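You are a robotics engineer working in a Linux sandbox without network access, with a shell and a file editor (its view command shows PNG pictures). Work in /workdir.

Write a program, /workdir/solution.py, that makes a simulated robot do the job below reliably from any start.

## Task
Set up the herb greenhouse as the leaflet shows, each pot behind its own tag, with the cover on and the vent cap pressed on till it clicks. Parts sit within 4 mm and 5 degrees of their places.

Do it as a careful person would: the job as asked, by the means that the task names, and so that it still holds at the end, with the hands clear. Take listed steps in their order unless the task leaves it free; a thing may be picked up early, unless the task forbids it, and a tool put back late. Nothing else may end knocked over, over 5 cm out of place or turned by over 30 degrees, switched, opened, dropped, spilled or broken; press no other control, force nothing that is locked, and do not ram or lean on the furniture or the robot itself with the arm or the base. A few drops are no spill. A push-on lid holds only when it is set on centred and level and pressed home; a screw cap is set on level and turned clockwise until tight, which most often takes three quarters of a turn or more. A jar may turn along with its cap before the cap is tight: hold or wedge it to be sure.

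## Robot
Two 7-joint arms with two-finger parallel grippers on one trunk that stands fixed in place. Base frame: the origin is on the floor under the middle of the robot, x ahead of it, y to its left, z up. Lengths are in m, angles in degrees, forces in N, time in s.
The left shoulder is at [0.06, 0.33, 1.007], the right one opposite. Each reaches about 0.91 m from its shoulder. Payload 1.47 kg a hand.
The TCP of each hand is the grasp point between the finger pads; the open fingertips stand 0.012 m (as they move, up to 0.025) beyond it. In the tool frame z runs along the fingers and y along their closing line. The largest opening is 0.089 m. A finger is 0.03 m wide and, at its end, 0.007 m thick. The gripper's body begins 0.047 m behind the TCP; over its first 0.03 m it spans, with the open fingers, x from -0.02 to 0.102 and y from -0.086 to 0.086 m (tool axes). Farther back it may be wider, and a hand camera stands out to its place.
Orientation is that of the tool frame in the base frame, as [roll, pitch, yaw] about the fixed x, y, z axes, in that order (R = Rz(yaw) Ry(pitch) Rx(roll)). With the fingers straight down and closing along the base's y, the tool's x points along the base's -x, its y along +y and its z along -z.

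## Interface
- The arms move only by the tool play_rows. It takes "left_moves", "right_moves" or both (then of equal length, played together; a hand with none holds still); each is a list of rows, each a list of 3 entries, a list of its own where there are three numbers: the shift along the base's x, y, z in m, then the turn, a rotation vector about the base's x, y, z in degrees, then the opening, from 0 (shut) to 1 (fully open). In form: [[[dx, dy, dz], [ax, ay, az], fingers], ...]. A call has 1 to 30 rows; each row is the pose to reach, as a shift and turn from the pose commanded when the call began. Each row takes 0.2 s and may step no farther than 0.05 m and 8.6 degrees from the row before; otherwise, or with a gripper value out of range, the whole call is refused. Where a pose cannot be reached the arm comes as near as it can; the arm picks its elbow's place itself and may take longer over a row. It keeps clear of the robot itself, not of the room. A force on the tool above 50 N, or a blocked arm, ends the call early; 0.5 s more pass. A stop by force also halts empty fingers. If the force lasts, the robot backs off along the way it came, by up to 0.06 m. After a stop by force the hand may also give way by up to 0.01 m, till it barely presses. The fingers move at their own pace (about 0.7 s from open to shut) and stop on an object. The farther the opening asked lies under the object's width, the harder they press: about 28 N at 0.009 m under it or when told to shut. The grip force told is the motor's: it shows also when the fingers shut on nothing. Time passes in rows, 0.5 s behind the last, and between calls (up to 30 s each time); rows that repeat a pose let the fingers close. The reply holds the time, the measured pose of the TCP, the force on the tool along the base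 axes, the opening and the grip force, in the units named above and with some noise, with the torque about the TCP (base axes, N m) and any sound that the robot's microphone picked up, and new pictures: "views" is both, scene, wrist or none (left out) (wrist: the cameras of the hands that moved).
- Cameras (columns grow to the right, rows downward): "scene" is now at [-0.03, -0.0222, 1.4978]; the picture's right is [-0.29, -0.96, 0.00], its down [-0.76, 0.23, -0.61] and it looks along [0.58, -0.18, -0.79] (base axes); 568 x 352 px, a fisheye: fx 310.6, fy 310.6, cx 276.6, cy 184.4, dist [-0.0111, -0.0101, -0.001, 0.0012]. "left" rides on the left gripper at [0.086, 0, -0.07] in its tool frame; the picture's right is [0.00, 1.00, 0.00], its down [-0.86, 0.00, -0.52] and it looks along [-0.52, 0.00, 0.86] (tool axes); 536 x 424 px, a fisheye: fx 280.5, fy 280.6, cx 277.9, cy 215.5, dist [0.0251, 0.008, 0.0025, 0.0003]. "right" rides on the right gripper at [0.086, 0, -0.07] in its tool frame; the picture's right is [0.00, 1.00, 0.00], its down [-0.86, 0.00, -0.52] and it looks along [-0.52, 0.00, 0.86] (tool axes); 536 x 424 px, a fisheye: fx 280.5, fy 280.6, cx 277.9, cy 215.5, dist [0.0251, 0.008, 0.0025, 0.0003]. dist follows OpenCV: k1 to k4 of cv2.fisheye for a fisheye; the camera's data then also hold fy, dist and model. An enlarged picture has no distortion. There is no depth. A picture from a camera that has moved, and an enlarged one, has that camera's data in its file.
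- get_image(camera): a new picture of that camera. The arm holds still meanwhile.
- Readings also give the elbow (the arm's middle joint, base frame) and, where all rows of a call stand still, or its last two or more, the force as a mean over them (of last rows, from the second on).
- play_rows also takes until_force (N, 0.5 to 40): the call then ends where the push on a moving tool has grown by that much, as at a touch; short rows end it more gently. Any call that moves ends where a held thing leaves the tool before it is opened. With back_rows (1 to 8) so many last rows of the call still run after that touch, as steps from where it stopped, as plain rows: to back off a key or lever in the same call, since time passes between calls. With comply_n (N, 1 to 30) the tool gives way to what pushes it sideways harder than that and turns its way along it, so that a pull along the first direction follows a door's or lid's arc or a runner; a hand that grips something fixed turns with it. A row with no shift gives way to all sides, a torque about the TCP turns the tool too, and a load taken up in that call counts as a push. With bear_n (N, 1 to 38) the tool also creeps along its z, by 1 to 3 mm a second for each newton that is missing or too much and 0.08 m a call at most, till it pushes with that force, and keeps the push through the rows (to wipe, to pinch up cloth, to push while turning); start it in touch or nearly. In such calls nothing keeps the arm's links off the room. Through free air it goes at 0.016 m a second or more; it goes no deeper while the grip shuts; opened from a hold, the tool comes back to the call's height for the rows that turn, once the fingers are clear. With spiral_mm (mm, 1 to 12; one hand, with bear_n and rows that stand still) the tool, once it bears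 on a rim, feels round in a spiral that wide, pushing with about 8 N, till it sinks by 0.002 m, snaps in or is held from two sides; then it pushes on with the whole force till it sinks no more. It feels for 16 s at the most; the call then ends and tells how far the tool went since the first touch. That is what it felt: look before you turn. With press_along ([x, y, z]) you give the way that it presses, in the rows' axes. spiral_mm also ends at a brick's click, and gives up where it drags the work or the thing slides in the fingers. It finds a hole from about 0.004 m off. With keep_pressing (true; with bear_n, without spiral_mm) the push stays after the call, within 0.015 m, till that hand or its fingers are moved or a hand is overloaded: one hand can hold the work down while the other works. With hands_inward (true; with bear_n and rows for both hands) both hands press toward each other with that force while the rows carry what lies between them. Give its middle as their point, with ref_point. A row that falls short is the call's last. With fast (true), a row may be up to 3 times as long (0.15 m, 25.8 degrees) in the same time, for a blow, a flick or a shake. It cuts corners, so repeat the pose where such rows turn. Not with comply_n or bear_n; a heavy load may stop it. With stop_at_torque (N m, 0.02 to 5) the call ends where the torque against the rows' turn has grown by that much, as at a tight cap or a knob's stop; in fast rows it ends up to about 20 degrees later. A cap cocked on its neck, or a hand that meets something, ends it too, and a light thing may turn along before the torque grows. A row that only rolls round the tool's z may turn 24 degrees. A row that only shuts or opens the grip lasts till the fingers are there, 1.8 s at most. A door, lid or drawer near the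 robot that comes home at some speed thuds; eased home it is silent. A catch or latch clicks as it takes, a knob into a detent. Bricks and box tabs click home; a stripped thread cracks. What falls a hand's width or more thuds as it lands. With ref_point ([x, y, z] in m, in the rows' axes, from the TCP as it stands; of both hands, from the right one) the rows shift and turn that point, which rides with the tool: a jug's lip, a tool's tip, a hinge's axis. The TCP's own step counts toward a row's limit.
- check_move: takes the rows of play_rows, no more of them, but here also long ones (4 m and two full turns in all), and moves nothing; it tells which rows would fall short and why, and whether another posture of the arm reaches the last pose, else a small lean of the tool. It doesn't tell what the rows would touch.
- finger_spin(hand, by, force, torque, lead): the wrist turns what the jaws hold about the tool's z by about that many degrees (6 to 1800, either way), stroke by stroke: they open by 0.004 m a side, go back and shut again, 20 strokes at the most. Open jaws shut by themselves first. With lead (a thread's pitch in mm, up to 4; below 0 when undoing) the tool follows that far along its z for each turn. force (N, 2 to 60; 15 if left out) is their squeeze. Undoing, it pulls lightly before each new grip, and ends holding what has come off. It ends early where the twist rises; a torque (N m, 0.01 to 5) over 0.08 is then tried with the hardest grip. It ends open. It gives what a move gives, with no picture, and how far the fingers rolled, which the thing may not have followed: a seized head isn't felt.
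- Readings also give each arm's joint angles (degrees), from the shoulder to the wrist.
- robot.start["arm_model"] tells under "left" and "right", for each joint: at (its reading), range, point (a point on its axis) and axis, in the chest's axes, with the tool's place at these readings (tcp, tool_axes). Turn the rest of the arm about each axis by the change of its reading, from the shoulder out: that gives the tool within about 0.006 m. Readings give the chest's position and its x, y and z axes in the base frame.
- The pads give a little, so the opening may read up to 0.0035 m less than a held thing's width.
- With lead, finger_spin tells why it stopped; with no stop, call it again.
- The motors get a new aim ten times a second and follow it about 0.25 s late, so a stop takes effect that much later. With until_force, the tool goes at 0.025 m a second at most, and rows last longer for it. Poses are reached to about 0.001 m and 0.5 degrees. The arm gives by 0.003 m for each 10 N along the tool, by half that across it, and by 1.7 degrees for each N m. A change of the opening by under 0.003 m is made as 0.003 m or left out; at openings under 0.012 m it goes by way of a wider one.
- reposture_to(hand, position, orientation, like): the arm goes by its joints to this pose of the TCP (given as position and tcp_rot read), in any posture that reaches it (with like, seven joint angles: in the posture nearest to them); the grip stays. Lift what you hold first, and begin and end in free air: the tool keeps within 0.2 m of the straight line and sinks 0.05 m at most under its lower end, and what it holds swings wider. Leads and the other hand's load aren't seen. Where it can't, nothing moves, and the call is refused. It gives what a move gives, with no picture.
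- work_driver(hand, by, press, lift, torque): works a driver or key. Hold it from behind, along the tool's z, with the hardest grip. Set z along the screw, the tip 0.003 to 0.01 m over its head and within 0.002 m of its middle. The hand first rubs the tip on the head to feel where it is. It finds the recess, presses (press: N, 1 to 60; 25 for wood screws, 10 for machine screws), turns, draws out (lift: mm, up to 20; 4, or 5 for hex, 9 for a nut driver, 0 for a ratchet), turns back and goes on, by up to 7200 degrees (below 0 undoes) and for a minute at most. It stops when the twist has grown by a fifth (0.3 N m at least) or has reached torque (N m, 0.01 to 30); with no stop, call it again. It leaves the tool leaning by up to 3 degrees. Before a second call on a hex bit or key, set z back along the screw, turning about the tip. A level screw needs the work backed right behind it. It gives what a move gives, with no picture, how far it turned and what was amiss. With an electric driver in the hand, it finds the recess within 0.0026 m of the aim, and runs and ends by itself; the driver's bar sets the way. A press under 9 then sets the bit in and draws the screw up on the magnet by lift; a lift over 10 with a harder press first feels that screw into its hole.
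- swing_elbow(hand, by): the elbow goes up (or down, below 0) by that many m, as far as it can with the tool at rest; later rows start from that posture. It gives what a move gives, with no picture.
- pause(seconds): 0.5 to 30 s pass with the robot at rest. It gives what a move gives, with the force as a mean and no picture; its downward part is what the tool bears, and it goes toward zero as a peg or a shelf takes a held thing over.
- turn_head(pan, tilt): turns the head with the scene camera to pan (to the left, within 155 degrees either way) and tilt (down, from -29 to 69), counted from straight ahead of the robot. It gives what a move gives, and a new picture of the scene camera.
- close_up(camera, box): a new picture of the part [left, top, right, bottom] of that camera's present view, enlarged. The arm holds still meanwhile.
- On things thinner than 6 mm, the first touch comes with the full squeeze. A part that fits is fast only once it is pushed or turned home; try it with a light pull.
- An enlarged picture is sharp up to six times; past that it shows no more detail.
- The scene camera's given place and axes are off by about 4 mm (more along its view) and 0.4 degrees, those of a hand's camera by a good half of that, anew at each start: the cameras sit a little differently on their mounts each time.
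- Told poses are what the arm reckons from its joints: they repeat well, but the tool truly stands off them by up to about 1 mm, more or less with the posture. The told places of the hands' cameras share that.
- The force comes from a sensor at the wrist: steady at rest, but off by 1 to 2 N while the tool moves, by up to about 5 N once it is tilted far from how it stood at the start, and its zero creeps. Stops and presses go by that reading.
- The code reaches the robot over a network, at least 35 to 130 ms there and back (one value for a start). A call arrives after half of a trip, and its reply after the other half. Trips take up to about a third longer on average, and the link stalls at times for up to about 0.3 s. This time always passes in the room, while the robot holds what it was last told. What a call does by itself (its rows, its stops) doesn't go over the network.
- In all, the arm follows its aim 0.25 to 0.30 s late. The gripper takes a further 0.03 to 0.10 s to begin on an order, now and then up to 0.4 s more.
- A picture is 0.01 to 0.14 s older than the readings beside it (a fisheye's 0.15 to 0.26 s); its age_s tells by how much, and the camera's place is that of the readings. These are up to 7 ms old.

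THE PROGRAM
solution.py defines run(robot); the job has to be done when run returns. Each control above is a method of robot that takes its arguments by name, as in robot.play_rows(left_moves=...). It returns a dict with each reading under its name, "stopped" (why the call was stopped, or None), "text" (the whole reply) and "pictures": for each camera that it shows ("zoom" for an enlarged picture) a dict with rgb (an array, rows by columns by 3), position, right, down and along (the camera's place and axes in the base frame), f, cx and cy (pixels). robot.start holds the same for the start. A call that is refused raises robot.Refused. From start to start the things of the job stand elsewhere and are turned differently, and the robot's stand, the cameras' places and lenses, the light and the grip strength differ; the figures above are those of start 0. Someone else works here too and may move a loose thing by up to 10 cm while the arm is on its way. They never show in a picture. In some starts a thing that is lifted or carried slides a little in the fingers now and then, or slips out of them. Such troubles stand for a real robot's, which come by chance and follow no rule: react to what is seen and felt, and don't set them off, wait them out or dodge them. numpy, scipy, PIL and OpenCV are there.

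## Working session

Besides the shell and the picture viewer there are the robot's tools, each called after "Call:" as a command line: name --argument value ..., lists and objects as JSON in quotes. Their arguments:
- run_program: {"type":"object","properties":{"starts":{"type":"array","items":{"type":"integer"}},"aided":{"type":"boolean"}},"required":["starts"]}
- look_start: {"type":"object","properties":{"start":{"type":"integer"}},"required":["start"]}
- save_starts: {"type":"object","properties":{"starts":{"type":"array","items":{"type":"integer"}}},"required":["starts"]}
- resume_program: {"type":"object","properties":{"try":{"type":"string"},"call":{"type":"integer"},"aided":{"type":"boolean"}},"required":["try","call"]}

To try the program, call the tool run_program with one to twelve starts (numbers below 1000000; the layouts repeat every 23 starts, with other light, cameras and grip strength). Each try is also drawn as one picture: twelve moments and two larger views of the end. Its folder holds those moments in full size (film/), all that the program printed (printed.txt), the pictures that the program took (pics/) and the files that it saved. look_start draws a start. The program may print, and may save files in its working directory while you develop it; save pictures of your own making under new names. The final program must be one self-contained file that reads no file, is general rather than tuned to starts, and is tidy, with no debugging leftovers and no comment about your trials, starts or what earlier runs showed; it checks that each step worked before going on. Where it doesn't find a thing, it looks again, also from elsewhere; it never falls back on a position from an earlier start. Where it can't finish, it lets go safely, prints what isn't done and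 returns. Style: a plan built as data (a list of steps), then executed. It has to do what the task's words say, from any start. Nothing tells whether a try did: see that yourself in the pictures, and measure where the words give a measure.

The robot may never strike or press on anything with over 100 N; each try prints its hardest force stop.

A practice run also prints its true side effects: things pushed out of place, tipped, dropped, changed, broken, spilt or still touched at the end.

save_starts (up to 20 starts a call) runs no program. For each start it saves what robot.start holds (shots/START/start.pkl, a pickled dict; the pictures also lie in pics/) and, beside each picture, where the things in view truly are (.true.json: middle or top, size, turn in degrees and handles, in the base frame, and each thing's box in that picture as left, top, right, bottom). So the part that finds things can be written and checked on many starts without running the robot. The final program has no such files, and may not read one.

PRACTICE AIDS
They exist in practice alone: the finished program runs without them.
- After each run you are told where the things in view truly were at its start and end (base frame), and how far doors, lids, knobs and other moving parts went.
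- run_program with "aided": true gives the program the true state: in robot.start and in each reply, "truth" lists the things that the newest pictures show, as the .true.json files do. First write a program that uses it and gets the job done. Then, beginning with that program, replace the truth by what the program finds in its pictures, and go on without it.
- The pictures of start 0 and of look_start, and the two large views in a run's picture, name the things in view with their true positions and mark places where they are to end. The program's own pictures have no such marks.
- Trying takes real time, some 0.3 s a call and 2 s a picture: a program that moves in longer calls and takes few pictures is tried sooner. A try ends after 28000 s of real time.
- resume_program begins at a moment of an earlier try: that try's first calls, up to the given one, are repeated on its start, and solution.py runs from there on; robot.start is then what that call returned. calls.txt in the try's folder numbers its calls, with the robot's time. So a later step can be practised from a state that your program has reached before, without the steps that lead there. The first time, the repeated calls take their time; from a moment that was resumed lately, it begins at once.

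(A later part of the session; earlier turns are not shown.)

```bash
cd /workdir; ls; wc -l src/*.py; cat mk.sh
```

```text
ba.py
common.py
dbg.py
dev.py
ds.py
e1.py
e10.py
e2.py
e3.py
e4.py
e5.py
e6.py
e7.py
e8.py
e9.py
fing.py
geo.py
kin.py
lib0.py
mk.sh
mont.py
old
pics
runs
shots
solution.py
src
start0
sv.py
t.py
t2.py
tmp
tsurvey.py
   17 src/a_head.py
   93 src/b_geom.py
   97 src/d_view.py
  124 src/e_fit.py
  149 src/f_parts.py
  167 src/g_arm.py
  347 src/h_job.py
   46 src/i_plan.py
 1040 total
#!/bin/bash
cat "$@" > /workdir/solution.py
```

```bash
cd /workdir; cat src/a_head.py src/b_geom.py src/d_view.py src/e_fit.py
```

```text
"""Sets up the herb greenhouse: deck, pots, tags, cover and vent cap.

Lengths are in m and angles in degrees. A pose is a 4 x 4 matrix in the base frame.
"""
from collections import namedtuple
from copy import copy

import cv2
import numpy as np
from numpy.linalg import inv, norm
from scipy.spatial import ConvexHull
from scipy.spatial.transform import Rotation


class Trouble(Exception):
    """Something did not go as meant; the step may be tried again."""


# ---------------------------------------------------------------- geometry

UP = np.array([0.0, 0.0, 1.0])


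def pose_of(position=(0, 0, 0), rotation=np.eye(3)):
    pose = np.eye(4)
    pose[:3, :3], pose[:3, 3] = rotation, position
    return pose


def turn(vector):
    return Rotation.from_rotvec(vector, degrees=True).as_matrix()


def turn_vector(rotation):
    return Rotation.from_matrix(rotation).as_rotvec(degrees=True)


def upright(position, yaw=0.0):
    return pose_of(position, turn(yaw * UP))


def place(pose, points):
    return np.asarray(points, float) @ pose[:3, :3].T + pose[:3, 3]


def shifted(pose, shift):
    return pose_of(pose[:3, 3] + shift, pose[:3, :3])


def nudged(pose, step, pivot=(0, 0, 0)):
    """The pose shifted by step[:3] and turned by step[3:] about a point of its own frame."""
    rotation = turn(step[3:]) @ pose[:3, :3]
    return pose_of(place(pose, pivot) + step[:3] - rotation @ pivot, rotation)


def between(start, goal):
    """The step that nudges start to goal."""
    return np.append(goal[:3, 3] - start[:3, 3], turn_vector(goal[:3, :3] @ start[:3, :3].T))


def heading(vector):
    return float(np.degrees(np.arctan2(vector[1], vector[0])))


def yaw_of(pose):
    return heading(pose[:3, 0])


def tilt_of(pose):
    return float(np.degrees(np.arccos(np.clip(pose[2, 2], -1, 1))))


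def nearest(angle, to, period):
    return to + (angle - to + period / 2) % period - period / 2


def apart(a, b):
    """Level distance between two poses."""
    return float(norm(a[:2, 3] - b[:2, 3]))


def circle(radius, z, x=0.0, y=0.0, count=36):
    a = np.linspace(0, 2 * np.pi, count, endpoint=False)
    return np.stack([x + radius * np.cos(a), y + radius * np.sin(a), np.full(count, z)], 1)


def box(xs, ys, zs):
    return np.array([(x, y, z) for x in xs for y in ys for z in zs], float)


def rectangle(length, width, z, x=0.0, y=0.0):
    return box((x - length / 2, x + length / 2), (y - width / 2, y + width / 2), (z,))



def cylinder(radius, low, high):
    return np.vstack([circle(radius, low), circle(radius, high)])


def rounded(length, width, radius, heights):
    return np.vstack([circle(radius, z, x, y, 12) for z in heights
                      for x, y, _ in rectangle(length - 2 * radius, width - 2 * radius, 0)])


def skin(solids, spacing=0.004):
    """Points along the edges of convex bodies."""
    lines = [np.linspace(a, b, int(norm(b - a) / spacing) + 2) for body in solids
             for face in body[ConvexHull(body).simplices] for a, b in zip(face, np.roll(face, 1, 0))]
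    points = np.vstack(lines)
    return points[np.unique(np.round(points / spacing), axis=0, return_index=True)[1]]

# ---------------------------------------------------------------- pictures

class View:
    """A picture, its camera's pose, and the convex bodies that hide parts of it."""

    def __init__(self, picture, pose=None, blockers=()):
        self.rgb = np.asarray(picture["rgb"], np.float32)
        axes = np.array([picture["right"], picture["down"], picture["along"]], float).T
        self.pose = pose_of(picture["position"], axes) if pose is None else pose
        self.focal = np.array([picture["f"], picture.get("fy", picture["f"])], float)
        self.middle = np.array([picture["cx"], picture["cy"]], float)
        self.dist = picture["dist"] if picture.get("model") == "fisheye" else None
        self.blockers = list(blockers)
        self.fields = {}

    def past(self, bodies):
        """The same view with more bodies in the way."""
        other = copy(self)
        other.blockers = self.blockers + list(bodies)
        return other

    def flat(self, points):
        """Points on the camera's unit plane."""
        local = (np.asarray(points, float) - self.pose[:3, 3]) @ self.pose[:3, :3]
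        return local[..., :2] / np.maximum(local[..., 2:], 1e-4)

    def project(self, points):
        flat = self.flat(points)
        if self.dist is not None:
            radius = np.maximum(norm(flat, axis=-1, keepdims=True), 1e-9)
            angle = np.arctan(radius)
            flat = flat * angle * (1 + sum(k * angle ** (2 * i + 2) for i, k in enumerate(self.dist))) / radius
        return flat * self.focal + self.middle

    def pixel_size(self, point):
        return float(norm(point - self.pose[:3, 3]) / self.focal[0])

    def hull(self, points):
        """Indices of the points that make a convex body's outline, clockwise in the picture."""
        return cv2.convexHull((1000 * self.flat(points)).astype(np.float32), returnPoints=False)[:, 0]

    def covered(self, points, body, margin=0.0):
        """Which points lie within the outline of a convex body, widened by margin pixels."""
        corners = self.flat(body[self.hull(body)])
        sides = np.roll(corners, -1, 0) - corners
        outward = sides[:, ::-1] * (1, -1) / np.maximum(norm(sides, axis=1, keepdims=True), 1e-12)
        beyond = self.flat(points) @ outward.T - (corners * outward).sum(1)
        return beyond.max(-1) * self.focal[0] < margin

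    def shows(self, points, margin=3.0):
        pixels = self.project(points)
        seen = ((pixels > margin) & (pixels < np.array(self.rgb.shape[1::-1]) - 1 - margin)).all(-1)
        for body in self.blockers:
            seen &= ~self.covered(points, body, margin)
        return seen

    def field(self, name):
        if name not in self.fields:
            self.fields[name] = FIELDS[name](cv2.GaussianBlur(self.rgb, (0, 0), 0.8)).astype(np.float32)
        return self.fields[name]


def sample(image, pixels):
    pixels = np.asarray(pixels, np.float32)
    grid = pixels.reshape(-1, pixels.shape[-2], 2)
    values = cv2.remap(image, grid[..., 0], grid[..., 1], cv2.INTER_LINEAR, borderMode=cv2.BORDER_REPLICATE)
    return values.reshape(pixels.shape[:-1] + image.shape[2:])


def share(rgb, weights):
    """A mix of the colour channels, relative to the brightness."""
    return rgb @ np.array(weights, np.float32) / (rgb.mean(-1) + 25)


FIELDS = {
    "bright": lambda rgb: rgb.max(-1) / 150,
    "light": lambda rgb: rgb.mean(-1) / 150,
    "dark": lambda rgb: -rgb.max(-1) / 150,
    "white": lambda rgb: rgb.min(-1) / 120,
    "not white": lambda rgb: -rgb.min(-1) / 120,
    "grey": lambda rgb: share(rgb, (-1.5, 0, 1.5)) - rgb.mean(-1) / 200,
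    "green": lambda rgb: share(rgb, (-1, 1, 0)),
    "red": lambda rgb: share(rgb, (1.5, -2.7, 1.2)),
    "yellow": lambda rgb: share(rgb, (-1.5, 3, -1.5)),
    "blue": lambda rgb: share(rgb, (-0.7, 0, 0.7)),
}


# Each tint's red and blue, less its green, relative to the brightness.
PAINTS = {"red": (0.5, -0.27), "yellow": (0.15, -0.48), "green": (-0.28, -0.3), "blue": (-0.08, 0.2)}
TINTS = {**PAINTS, "wood": (0.18, -0.23), "pale": (0.02, -0.04)}


def has_tint(rgb, name):
    chroma = np.stack([share(rgb, (1, -1, 0)), share(rgb, (0, -1, 1))], -1)
    return norm(chroma[..., None, :] - list(TINTS.values()), axis=-1).argmin(-1) == list(TINTS).index(name)

# ---------------------------------------------------------------- fitting outlines to pictures

# A convex body, or with chain an open clockwise line, inside which the named field is higher.
Outline = namedtuple("Outline", "field points chain behind", defaults=(False, ()))
Fit = namedtuple("Fit", "pose support seen")


def trace(view, pose, outline, margin=2.5):
    """Points along the visible part of an outline, in the thing's frame, and their outward normals."""
    corners = outline.points
    if not outline.chain:
        order = view.hull(place(pose, corners))
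        corners = corners[np.append(order, order[0])]
    run = np.append(0, np.cumsum(norm(np.diff(view.project(place(pose, corners)), axis=0), axis=1)))
    count = int(np.clip(run[-1] / 2.5, 4, 160))
    at = (np.arange(count) + 0.5) * run[-1] / count
    points, ahead = (np.stack([np.interp(s, run, c) for c in corners.T], 1) for s in (at, at + 0.05))
    world = place(pose, points)
    along = view.project(place(pose, ahead)) - view.project(world)
    normals = along[:, ::-1] * (1, -1) / np.maximum(norm(along, axis=1, keepdims=True), 1e-9)
    seen = view.shows(world, margin)
    for body in outline.behind:
        seen &= ~view.covered(world, place(pose, body), margin)
    return points[seen], normals[seen], count


def find_edges(field, pixels, normals, reach):
    """Where the field falls most steeply along each normal: offsets in pixels, and the falls."""
    steps = np.arange(-np.ceil(reach) - 1.5, np.ceil(reach) + 1.6, 0.5)
    profiles = sample(field, pixels[:, None] + normals[:, None] * steps[:, None])
    falls, steps = profiles[:, :-4] - profiles[:, 4:], steps[2:-2]
    peaks = (falls[:, 1:-1] >= falls[:, :-2]) & (falls[:, 1:-1] >= falls[:, 2:])
    liking = falls[:, 1:-1] * peaks * (1 - 0.5 * (steps[1:-1] / steps[-1]) ** 2)
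    best, rows = liking.argmax(1) + 1, np.arange(len(pixels))
    before, fall, after = (falls[rows, best + k] for k in (-1, 0, 1))
    fine = np.clip(0.5 * (before - after) / np.minimum(before - 2 * fall + after, -1e-9), -1, 1)
    return steps[best] + 0.5 * fine, np.where(liking.max(1) > 0, fall, 0.0)


def fit(views, pose, outlines, spread, reaches, pivot=(0, 0, 0)):
    """Moves a thing's pose till its outlines lie on the pictures' edges.

    spread tells how far each of the six coordinates may be off; reaches are the search distances of
    the passes. support is the share of the visible outline that found an edge, seen the visible share.
    """
    units = np.diag(np.asarray(spread, float))[np.flatnonzero(spread)]
    state = np.zeros(len(units))
    for reach in reaches:
        now = nudged(pose, state @ units, pivot)
        probes = [nudged(pose, state @ units + 0.01 * unit, pivot) for unit in units]
        tables = []
        for view in views:
            window = max(1.5, reach / view.pixel_size(place(now, pivot)))
            for outline in outlines:
                points, normals, count = trace(view, now, outline)
                if len(points):
                    pixels = view.project(place(now, points))
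                    slopes = [((view.project(place(p, points)) - pixels) * normals).sum(1) / 0.01 for p in probes]
                    tables.append(np.column_stack([*find_edges(view.field(outline.field), pixels, normals, window),
                                                   np.tile((window, 1 / count), (len(points), 1)), *slopes]))
        if not tables:
            return Fit(pose, 0.0, 0.0)
        table = np.vstack(tables)
        (offsets, falls, windows, shares), slopes = table[:, :4].T, table[:, 4:]
        trust = np.clip((falls - 0.015) / 0.06, 0, 1)
        step = np.zeros(len(units))
        for tightness in (1, 1, 2, 2, 4, 4):
            misses = offsets - slopes @ step
            weights = trust / (1 + (misses / np.maximum(windows / tightness, 0.6)) ** 2) ** 2
            normal = slopes.T @ (slopes * weights[:, None]) + np.eye(len(units))
            step = np.linalg.solve(normal, slopes.T @ (weights * offsets) - state)
        state = state + step
    found = (trust > 0.3) & (np.abs(offsets - slopes @ step) < np.maximum(1.0, windows / 2))
    return Fit(nudged(pose, state @ units, pivot), np.average(found, weights=shares),
               shares.sum() / len(views) / len(outlines))


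def painted(view, pose, outlines, colour):
    """The share of a thing's outline that has its colour just inside."""
    hits = [np.zeros(0)]
    for outline in outlines:
        points, normals, _ = trace(view, pose, outline)
        if outline.field == colour and len(points):
            inside = view.project(place(pose, points)) - normals * 0.0015 / view.pixel_size(pose[:3, 3])
            hits.append(has_tint(sample(view.rgb, inside), colour))
    return np.concatenate(hits).sum() / max(1, len(np.concatenate(hits)))


def slope_map(image):
    return np.dstack(np.gradient(cv2.GaussianBlur(image, (0, 0), 1.2)))


def sweep(view, outlines, poses, radius, cell, count):
    """The poses that match the picture's edges best when slid level by up to radius, with their scores."""
    eye, middle = view.pose[:3, 3], poses[0][:3, 3]
    level = np.mean([place(poses[0], outline.points)[:, 2].mean() for outline in outlines])
    shadows = [[(eye + (p - eye) * (level - eye[2]) / (p[:, 2:] - eye[2]) - middle)[:, :2] / cell
                for p in (place(pose, outline.points) for outline in outlines)] for pose in poses]
    half, slide = int(max(np.abs(s).max() for group in shadows for s in group)) + 5, int(radius / cell)
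    steps = np.arange(-half - slide, half + slide + 1) * cell
    grid = np.dstack(np.meshgrid(middle[0] + steps, middle[1] + steps) + (np.full((len(steps),) * 2, level),))
    pixels, seen = view.project(grid), view.shows(grid, 4.0)[..., None]
    blur = max(0.3, 0.5 * cell / view.pixel_size(middle))
    slopes = {}
    for name in {outline.field for outline in outlines}:
        slope = slope_map(sample(cv2.GaussianBlur(view.field(name), (0, 0), blur), pixels))
        slopes[name] = (seen * slope / (norm(slope, axis=2, keepdims=True) + 0.015)).astype(np.float32)
    scores = []
    for group in shadows:
        score, weight = 0, 0
        for name, slope in slopes.items():
            mask = np.zeros((2 * half + 1,) * 2, np.float32)
            for outline, shadow in zip(outlines, group):
                if outline.field == name:
                    cv2.fillConvexPoly(mask, cv2.convexHull(np.int32(16 * (shadow + half))), 1.0, shift=4)
            pattern = slope_map(mask)
            score = score + cv2.matchTemplate(slope, pattern, cv2.TM_CCORR)
            weight += norm(pattern, axis=2).sum()
        scores.append(score / weight)
    best, which = np.max(scores, 0), np.argmax(scores, 0)
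    rows, columns = np.nonzero(best >= cv2.dilate(best, np.ones((7, 7))))
    peaks = sorted(zip(best[rows, columns], rows, columns), reverse=True)[:count]
    return [(score, shifted(poses[which[r, c]], cell * np.array([c - slide, r - slide, 0]))) for score, r, c in peaks]
```

```bash
cd /workdir; cat src/f_parts.py src/g_arm.py
```

```text
# ---------------------------------------------------------------- the parts
# Each part's frame has z up and its origin in the middle of its underside (the deck's: of its top face).
# x runs from front to back when the part is in place; the long sides and the tags' faces run along y.

HERBS = {"basil": "red", "chives": "blue", "sage": "yellow"}
TABLE, BOARD, RAILS = 0.74, 0.010, 0.012
TROUGH_SIZE, TROUGH_WALL = (0.120, 0.280, 0.062), 0.0045
DECK_SIZE, DECK_SEAT = (0.106, 0.266, 0.003), 0.054
BAYS, HOLE_X, HOLE_RADIUS = (0.078, 0.0, -0.078), 0.014, 0.0243
SLOT_X, SOCKET_TOP = -0.0362, 0.0125
POT_RADIUS, POT_HEIGHT, POT_COLLAR, PLANT_TOP = 0.027, 0.054, 0.042, 0.078
TAG_WIDTH, TAG_HEIGHT, TAG_NECK, STEM_WIDTH, TAG_THICKNESS = 0.036, 0.050, 0.024, 0.0118, 0.003
COVER_SIZE, NECK_RADIUS, NECK_TOP = (0.105, 0.265, 0.077), 0.014, 0.097
CAP_RADIUS, CAP_HEIGHT, CAP_DEPTH = 0.0185, 0.014, 0.007

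# solids: convex bodies. rests: its poses on a support whose top is at z = 0. yaws: the turns that look unlike.
# loose, held and seated: what shows of it in these states. cell: the step of a search.
Shape = namedtuple("Shape", "solids colour rests yaws cell loose held seated")
# The fingertips' low corner goes to the height of point, inset short of it. A round part has any side.
Hold = namedtuple("Hold", "point inset width opening release tilt round")
# The part is looked at from standoff (nearer, higher) and at the heights over its seat, where mark shows
# the seat. It is lowered to sink, and must come down to within slack. spins: the turns that fit as well.
Setting = namedtuple("Setting", "standoff heights mark sink slack spins")


def standing(*levels):
    return [pose_of(z * UP) for z in levels]


def trough_shape():
    x, y, z = np.multiply(TROUGH_SIZE, (0.5, 0.5, 1))
    walls = [box((s * x, s * (x - TROUGH_WALL)), (-y, y), (0, z)) for s in (1, -1)]
    walls += [box((-x, x), (s * y, s * (y - TROUGH_WALL)), (0, z)) for s in (1, -1)]
    outlines = [Outline("green", rounded(2 * x, 2 * y, 0.006, (0.002, z - 0.001)))]
    return Shape(walls, None, standing(0), range(-90, 90, 5), 0.004, outlines, (), outlines)


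def deck_shape():
    raised = [box((-0.018, 0.018), (y - 0.002, y + 0.002), (0, 0.027)) for y in (-0.118, 0.118)]
    raised += [box((SLOT_X - 0.006, SLOT_X + 0.006), (y - 0.0125, y + 0.0125), (0, SOCKET_TOP)) for y in BAYS]
    plate = np.vstack([rectangle(*DECK_SIZE[:2], z) for z in (0.0, -DECK_SIZE[2])])
    holes = [Outline("not white", circle(HOLE_RADIUS, 0, HOLE_X, y), behind=raised) for y in BAYS]
    slots = [Outline("dark", rectangle(0.004, 0.013, SOCKET_TOP, SLOT_X, y)) for y in BAYS]
    outlines = holes + slots + [Outline("white", plate[:4], behind=raised)]
    rests = standing(BOARD + RAILS + DECK_SIZE[2], BOARD / 2 + DECK_SIZE[2])
    return Shape([plate] + raised, None, rests, range(0, 360, 5), 0.003, outlines, outlines, holes + slots)


def pot_shape(colour):
    collar = cylinder(POT_RADIUS, POT_COLLAR, POT_HEIGHT)
    body = np.vstack([collar, circle(0.017, 0.0)])
    soil = Outline("dark", circle(POT_RADIUS - 0.0025, POT_HEIGHT))
    outlines = [soil, Outline(colour, body)]
    return Shape([body, cylinder(0.014, POT_HEIGHT, PLANT_TOP)], colour, standing(BOARD / 2), [0], 0.002,
                 outlines, outlines, [soil, Outline(colour, collar)])


def tag_shape(colour):
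    half, stem = TAG_WIDTH / 2, STEM_WIDTH / 2
    profiles = ([(half, TAG_NECK), (half, TAG_HEIGHT - 0.004), (half - 0.0012, TAG_HEIGHT - 0.0012),
                 (half - 0.004, TAG_HEIGHT)], [(0.003, 0.0), (stem, 0.005), (stem, TAG_NECK)])
    head, foot = (np.vstack([box((-TAG_THICKNESS / 2, TAG_THICKNESS / 2), (-y, y), (z,)) for y, z in profile])
                  for profile in profiles)
    outlines = [Outline(colour, head, behind=[foot]), Outline(colour, foot, behind=[head])]
    return Shape([head, foot], colour, standing(BOARD), range(-90, 90, 15), 0.002, outlines[:1], outlines, outlines[:1])


def cover_shape():
    """The clear walls look grey; through the roof, their lower edge frames a lighter patch."""
    length, width = COVER_SIZE[0] - 0.004, COVER_SIZE[1] - 0.004
    vent = Outline("dark", circle(0.011, NECK_TOP))
    walls = [Outline("grey", rounded(length, width, 0.003, (0.0, COVER_SIZE[2] - 0.001))), vent]
    solids = [np.vstack([rectangle(*COVER_SIZE[:2], z) for z in (0, COVER_SIZE[2])]),
              cylinder(NECK_RADIUS, COVER_SIZE[2], NECK_TOP)]
    return Shape(solids, None, standing(BOARD / 2), range(-90, 90, 5), 0.003,
                 walls, [Outline("light", rectangle(length, width, 0.0015)), vent], walls)


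def cap_shape():
    top = [Outline("green", circle(CAP_RADIUS - 0.0002, CAP_HEIGHT - 0.001))]
    return Shape([cylinder(CAP_RADIUS, 0, CAP_HEIGHT)], "green", standing(BOARD / 2), [0], 0.002, top, top, top)


class Part:
    def __init__(self, name, shape, hold=None, setting=None, base=None, seat=(0, 0, 0)):
        self.name, self.shape, self.hold, self.setting = name, shape, hold, setting
        self.base, self.seat = base, pose_of(seat)
        self.skin = skin(shape.solids)
        self.pose, self.placed = None, base is None

    def solids(self):
        return [place(self.pose, body) for body in self.shape.solids]

    def middle(self):
        return place(self.pose, (self.skin.min(0) + self.skin.max(0)) / 2)

    def radius(self):
        return norm(np.ptp(self.skin, axis=0)) / 2

    def spread(self, shift, tilt, yaw):
        """How far off each coordinate of its pose may be; a round part has no yaw to find."""
        return [shift] * 3 + [tilt, tilt, yaw if len(self.shape.yaws) > 1 else 0]

    def seat_pose(self):
        return self.base.pose @ self.seat


def make_parts():
    """All parts by name. The bay of each pot and tag is filled in from the leaflet."""
    round_part = range(0, 360, 15)
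    trough = Part("trough", trough_shape())
    deck = Part("deck", deck_shape(), Hold((SLOT_X, 0, 0.001), 0.003, 0.024, 0.040, 0.036, 25, False),
                Setting((0.11, 0.04), (0.025,), (), -0.006, 0.003, [0]), trough, DECK_SEAT * UP)
    pot_hold = Hold((0, 0, POT_COLLAR - 0.005), 0.006, 2 * POT_RADIUS, 0.074, 0.061, 25, True)
    pot_setting = Setting((0.04, 0.09), (0.05,), [Outline("not white", circle(HOLE_RADIUS, POT_COLLAR))],
                          0.006, 0.016, round_part)
    pots = [Part(herb + " pot", pot_shape(colour), pot_hold, pot_setting, deck, (HOLE_X, 0, -POT_COLLAR))
            for herb, colour in HERBS.items()]
    tag_hold = Hold((0, 0, TAG_NECK + 0.003), 0.005, TAG_WIDTH, 0.056, 0.044, 25, False)
    tag_setting = Setting((0.0, 0.07), (0.036, 0.028), [Outline("dark", rectangle(0.004, 0.013, TAG_NECK))],
                          -0.003, 0.003, [0, 180])
    tags = [Part(herb + " tag", tag_shape(colour), tag_hold, tag_setting, deck, (SLOT_X, 0, SOCKET_TOP - TAG_NECK))
            for herb, colour in HERBS.items()]
    cover = Part("cover", cover_shape(), Hold((0, 0, COVER_SIZE[2] + 0.003), 0.004, 2 * NECK_RADIUS, 0.05, 0.05, 26, True),
                 Setting((0.11, 0.06), (0.06,), (), -0.006, 0.0035, [0, 180]), trough, DECK_SEAT * UP)
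    cap = Part("cap", cap_shape(), Hold((0, 0, 0.0015), 0.009, 2 * CAP_RADIUS, 0.06, 0.05, 20, True),
               Setting((0.04, 0.017), (0.013,), [Outline("dark", circle(0.011, CAP_DEPTH))], -0.003, 0.004, round_part),
               cover, (NECK_TOP - CAP_DEPTH) * UP)
    return {part.name: part for part in (trough, deck, *pots, *tags, cover, cap)}


def herbs_on_leaflet(view):
    """The herbs from left to right as the leaflet's largest drawing of the pots has them, or None."""
    rgb = cv2.GaussianBlur(view.rgb, (0, 0), 1.0)
    paper = has_tint(rgb, "pale") & (rgb.min(-1) > 0.6 * np.percentile(rgb.min(-1), 95))
    patches = cv2.findContours(cv2.erode(np.uint8(paper), np.ones((5, 5))), cv2.RETR_EXTERNAL, cv2.CHAIN_APPROX_NONE)[0]
    if not patches:
        return None
    border = max(patches, key=cv2.contourArea)
    sheet = cv2.drawContours(np.zeros(paper.shape, np.float32), [border], -1, 1.0, cv2.FILLED)
    width = cv2.boundingRect(border)[2]
    masks = [cv2.GaussianBlur(sheet * has_tint(rgb, colour), (0, 0), width / 100) for colour in HERBS.values()]
    group = cv2.minMaxLoc(np.prod([cv2.GaussianBlur(mask, (0, 0), width / 25) for mask in masks], axis=0))[3]
    near = cv2.circle(np.zeros_like(sheet), group, width // 10, 1.0, cv2.FILLED)
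    spots = {herb: cv2.minMaxLoc(near * (1.5 * mask - 0.5 * sum(masks)))[3] for herb, mask in zip(HERBS, masks)}
    herbs = sorted(spots, key=spots.get)
    steps = np.diff([spots[herb] for herb in herbs], axis=0) / width
    return herbs if (steps[:, 0] > 0.02).all() and (np.abs(steps) < 0.09).all() else None


# ---------------------------------------------------------------- the arms

FULL_OPENING, FINGER_HALF_WIDTH = 0.0888, 0.015
UPPER_ARM, FOREARM, WRIST_OFFSET, HAND_LENGTH = 0.2977, 0.351, 0.076, 0.2468
ELBOW_UP = (0, 20, 0, 90, 0, 50, 0)
CAMERA_MOUNT = pose_of((0.0857, 0.0, -0.0703), turn((0, -31.15, 0)) @ turn((0, 0, 90)))
# The straight edges of an open finger as the hand's camera sees them, in the tool frame.
FINGER_EDGES = np.array([
    [[12.0, -69.8, -45.4], [12.0, -62.1, -37.7]], [[15.0, -53.0, -29.0], [15.0, -52.9, -11.9]],
    [[15.0, -51.9, -2.4], [15.0, -51.9, 10.3]], [[15.0, -51.0, 10.25], [15.0, -47.2, 10.25]],
    [[9.4, -44.3, 10.2], [-10.5, -44.3, 10.15]], [[-14.2, -44.3, 7.5], [-14.2, -44.3, -22.6]]]) / 1000


def lean(azimuth, tilt):
    """Tool axes with the fingers down, leaning by tilt toward azimuth, and the camera on that side."""
    return turn(azimuth * UP) @ turn((0, -tilt, 0)) @ np.diag([1.0, -1.0, -1.0])


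def azimuth_of(tool):
    return nearest(heading(tool[:3, 1]) + 90, 0, 360)


def finger_length(width):
    """How far the fingertips stand beyond the TCP at an opening."""
    return float(np.sqrt(0.055 ** 2 - (width / 2 - 0.009) ** 2) - 0.030)


def pinch(point, azimuth, tilt, width, inset):
    """The tool pose that has the fingertips' low corner at the height of point, inset short of it."""
    axes = lean(azimuth, tilt)
    corner = point - inset * turn(azimuth * UP)[:, 0]
    return pose_of(corner - axes @ (-FINGER_HALF_WIDTH, 0, finger_length(width)), axes)


def hand_boxes(width):
    """Lowest and highest corners of the boxes that hold the hand's half on the side of the tool's +y."""
    half, tip, x = width / 2, finger_length(width), FINGER_HALF_WIDTH
    return np.array([[(-x, half, tip - 0.006), (x, half + 0.008, tip)],
                     [(-x, half, -0.05), (x, half + 0.011, tip - 0.006)],
                     [(-0.018, half, -0.06), (0.018, half + 0.03, tip - 0.034)],
                     [(-0.02, 0, -0.077), (0.102, 0.086, -0.047)],
                     [(-0.05, 0, -0.25), (0.11, 0.07, -0.077)]])


def hand_corners(width):
    return np.vstack([box((a[0], b[0]), (-b[1], b[1]), (a[2], b[2])) for a, b in hand_boxes(width)])


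def hand_gap(tool, width, points):
    """How near the hand comes to any of the points while it goes down to a pose."""
    points = points[points[:, 2] > place(tool, hand_corners(width))[:, 2].min()]
    local = np.vstack([place(inv(tool), points - lift * UP) for lift in (0, 0.012, 0.025)])
    local[:, 1] = np.abs(local[:, 1])
    return min(norm(local - np.clip(local, low, high), axis=1).min(initial=1.0) for low, high in hand_boxes(width))


def close_up(robot, camera, wide, points):
    """A picture of the part of a wide view that holds the points, enlarged where that is possible."""
    pixels = wide.project(points)
    size = np.array(wide.rgb.shape[1::-1])
    half = int(max(np.ptp(pixels, axis=0).max() / 2, 46))
    if half > 0.4 * size[1]:
        return robot.get_image(camera=camera)["pictures"][camera]
    middle = np.clip((pixels.min(0) + pixels.max(0)) / 2, half, size - half).astype(int)
    return robot.close_up(camera=camera, box=np.append(middle - half, middle + half).tolist())["pictures"]["zoom"]


class Arm:
    def __init__(self, robot, side):
        self.robot, self.side = robot, side
        self.shoulder = np.add(robot.start["chest position"], robot.start["arm_model"][side]["point"][1])
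        self.home = pose_of((0.45, 1.6 * self.shoulder[1], 1.05), lean(0, 10))
        self.lens = View(robot.start["pictures"][side])
        self.mount, self.mount_support = CAMERA_MOUNT, 0.0
        self.load, self.held = None, None
        self.read(robot.start)
        self.aim, self.opening = self.pose, self.width

    def read(self, reply):
        axes = Rotation.from_euler("xyz", reply[self.side + "_tcp_rot"], degrees=True).as_matrix()
        self.pose = pose_of(reply[self.side + "_position"], axes)
        self.width = reply[self.side + "_width"]
        self.force = np.array(reply.get(self.side + "_mean force", reply[self.side + "_wrist_force"]))
        if self.load:
            self.load.pose = self.pose @ self.held
        return reply

    def strain(self, tool):
        """How awkward a pose is for the arm: 0 if it is easy, over 1 if it can hardly be reached."""
        back = (self.shoulder - tool[:3, 3]) @ tool[:3, :3] + (0, 0, HAND_LENGTH)
        side = np.hypot(back[0], back[1]) - WRIST_OFFSET
        reach = np.hypot(side, back[2])
        elbow = np.arccos(np.clip((reach ** 2 + FOREARM ** 2 - UPPER_ARM ** 2) / (2 * reach * FOREARM), -1, 1))
        bend = np.degrees(np.arctan2(side, -back[2]) - elbow)
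        excess = np.array([(reach - 0.6) / 0.04, (abs(heading(-back)) - 80) / 75, (38 - bend) / 22])
        return float((np.maximum(excess, 0) ** 2).sum())

    def send(self, steps, **options):
        fingers = float(np.clip(self.opening / FULL_OPENING, 0, 1))
        rows = [[step[:3].tolist(), step[3:].tolist(), fingers] for step in steps]
        return self.read(self.robot.play_rows(**{self.side + "_moves": rows}, **options))

    def play(self, poses, **options):
        """Plays one call's poses and tells whether it ended at a touch that was asked for."""
        stopped = self.send([between(self.aim, pose) for pose in poses], **options)["stopped"] or ""
        miss = between(poses[-1], self.pose)
        arrived = not stopped and norm(miss[:3]) < 0.0015 and norm(miss[3:]) < 1
        self.aim = nudged(poses[-1], 0.3 * miss) if arrived else self.pose
        if self.load and ("left the tool" in stopped or self.width < self.load.hold.width / 3):
            name, self.load = self.load.name, None
            raise Trouble(f"the {name} slipped out of the fingers")
        if "as much as was asked" in stopped:
            return True
        if stopped or norm(miss[:3]) > 0.008 or norm(miss[3:]) > 4:
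            raise Trouble(f"the {self.side} arm fell short of its aim ({stopped or 'out of reach'})")
        return False

    def move(self, *goals, step=0.045, settle=2, **options):
        """Goes through the goals on straight lines, easing into and out of each; True after a touch."""
        poses, start = [], self.aim
        for goal in goals:
            change = between(start, goal)
            count = int(1.5 * max(norm(change[:3]) / step, norm(change[3:]) / 8)) + 1
            poses += [nudged(start, change * t * t * (3 - 2 * t)) for t in np.arange(1, count + 1) / count]
            start = goal
        poses += [start] * settle
        calls = np.array_split(poses, (len(poses) + 29) // 30)
        return any(self.play(call, **options) for call in calls)

    def rise(self, height):
        self.move(shifted(self.aim, height * UP), step=0.02)

    def grip(self, opening):
        self.opening = opening
        self.play([self.aim] * 2)

    def go_home(self):
        angles = Rotation.from_matrix(self.home[:3, :3]).as_euler("xyz", degrees=True)
        self.read(self.robot.reposture_to(hand=self.side, position=self.home[:3, 3].tolist(),
                                          orientation=angles.tolist(), like=list(ELBOW_UP)))
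        self.aim = self.pose

    def look(self, points=None):
        """The hand camera's view, enlarged round the points if there are any."""
        self.lens.pose = self.pose @ self.mount
        if points is None:
            picture = self.robot.get_image(camera=self.side)["pictures"][self.side]
        else:
            picture = close_up(self.robot, self.side, self.lens, points)
        half, tip = self.width / 2, finger_length(self.width) - 0.0015
        bodies = [box((-0.03, 0.035), (-0.05, 0.05), (-0.08, -0.047))]
        for s in (1, -1):
            bodies.append(box((-FINGER_HALF_WIDTH, FINGER_HALF_WIDTH), (s * half, s * (half + 0.009)), (-0.05, tip)))
            bodies.append(box((-0.018, 0.018), (s * (half + 0.006), s * (half + 0.03)), (-0.06, tip - 0.034)))
        return View(picture, self.pose @ self.mount, [place(self.pose, body) for body in bodies])

    def calibrate(self, view):
        """Finds how the camera sits on the hand from where a wide view has the open fingers."""
        bare = copy(view)
        bare.blockers = []
        edges = [Outline("dark", e, True) for edge in FINGER_EDGES for e in (edge, edge[::-1] * (1, -1, 1))]
        found = fit([bare], self.pose, edges, [0.004] * 3 + [0.2] * 3, (0.005, 0.002, 0.001, 0.0005))
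        if found.support > self.mount_support:
            self.mount, self.mount_support = inv(found.pose) @ view.pose, found.support
            view.pose = self.pose @ self.mount
```

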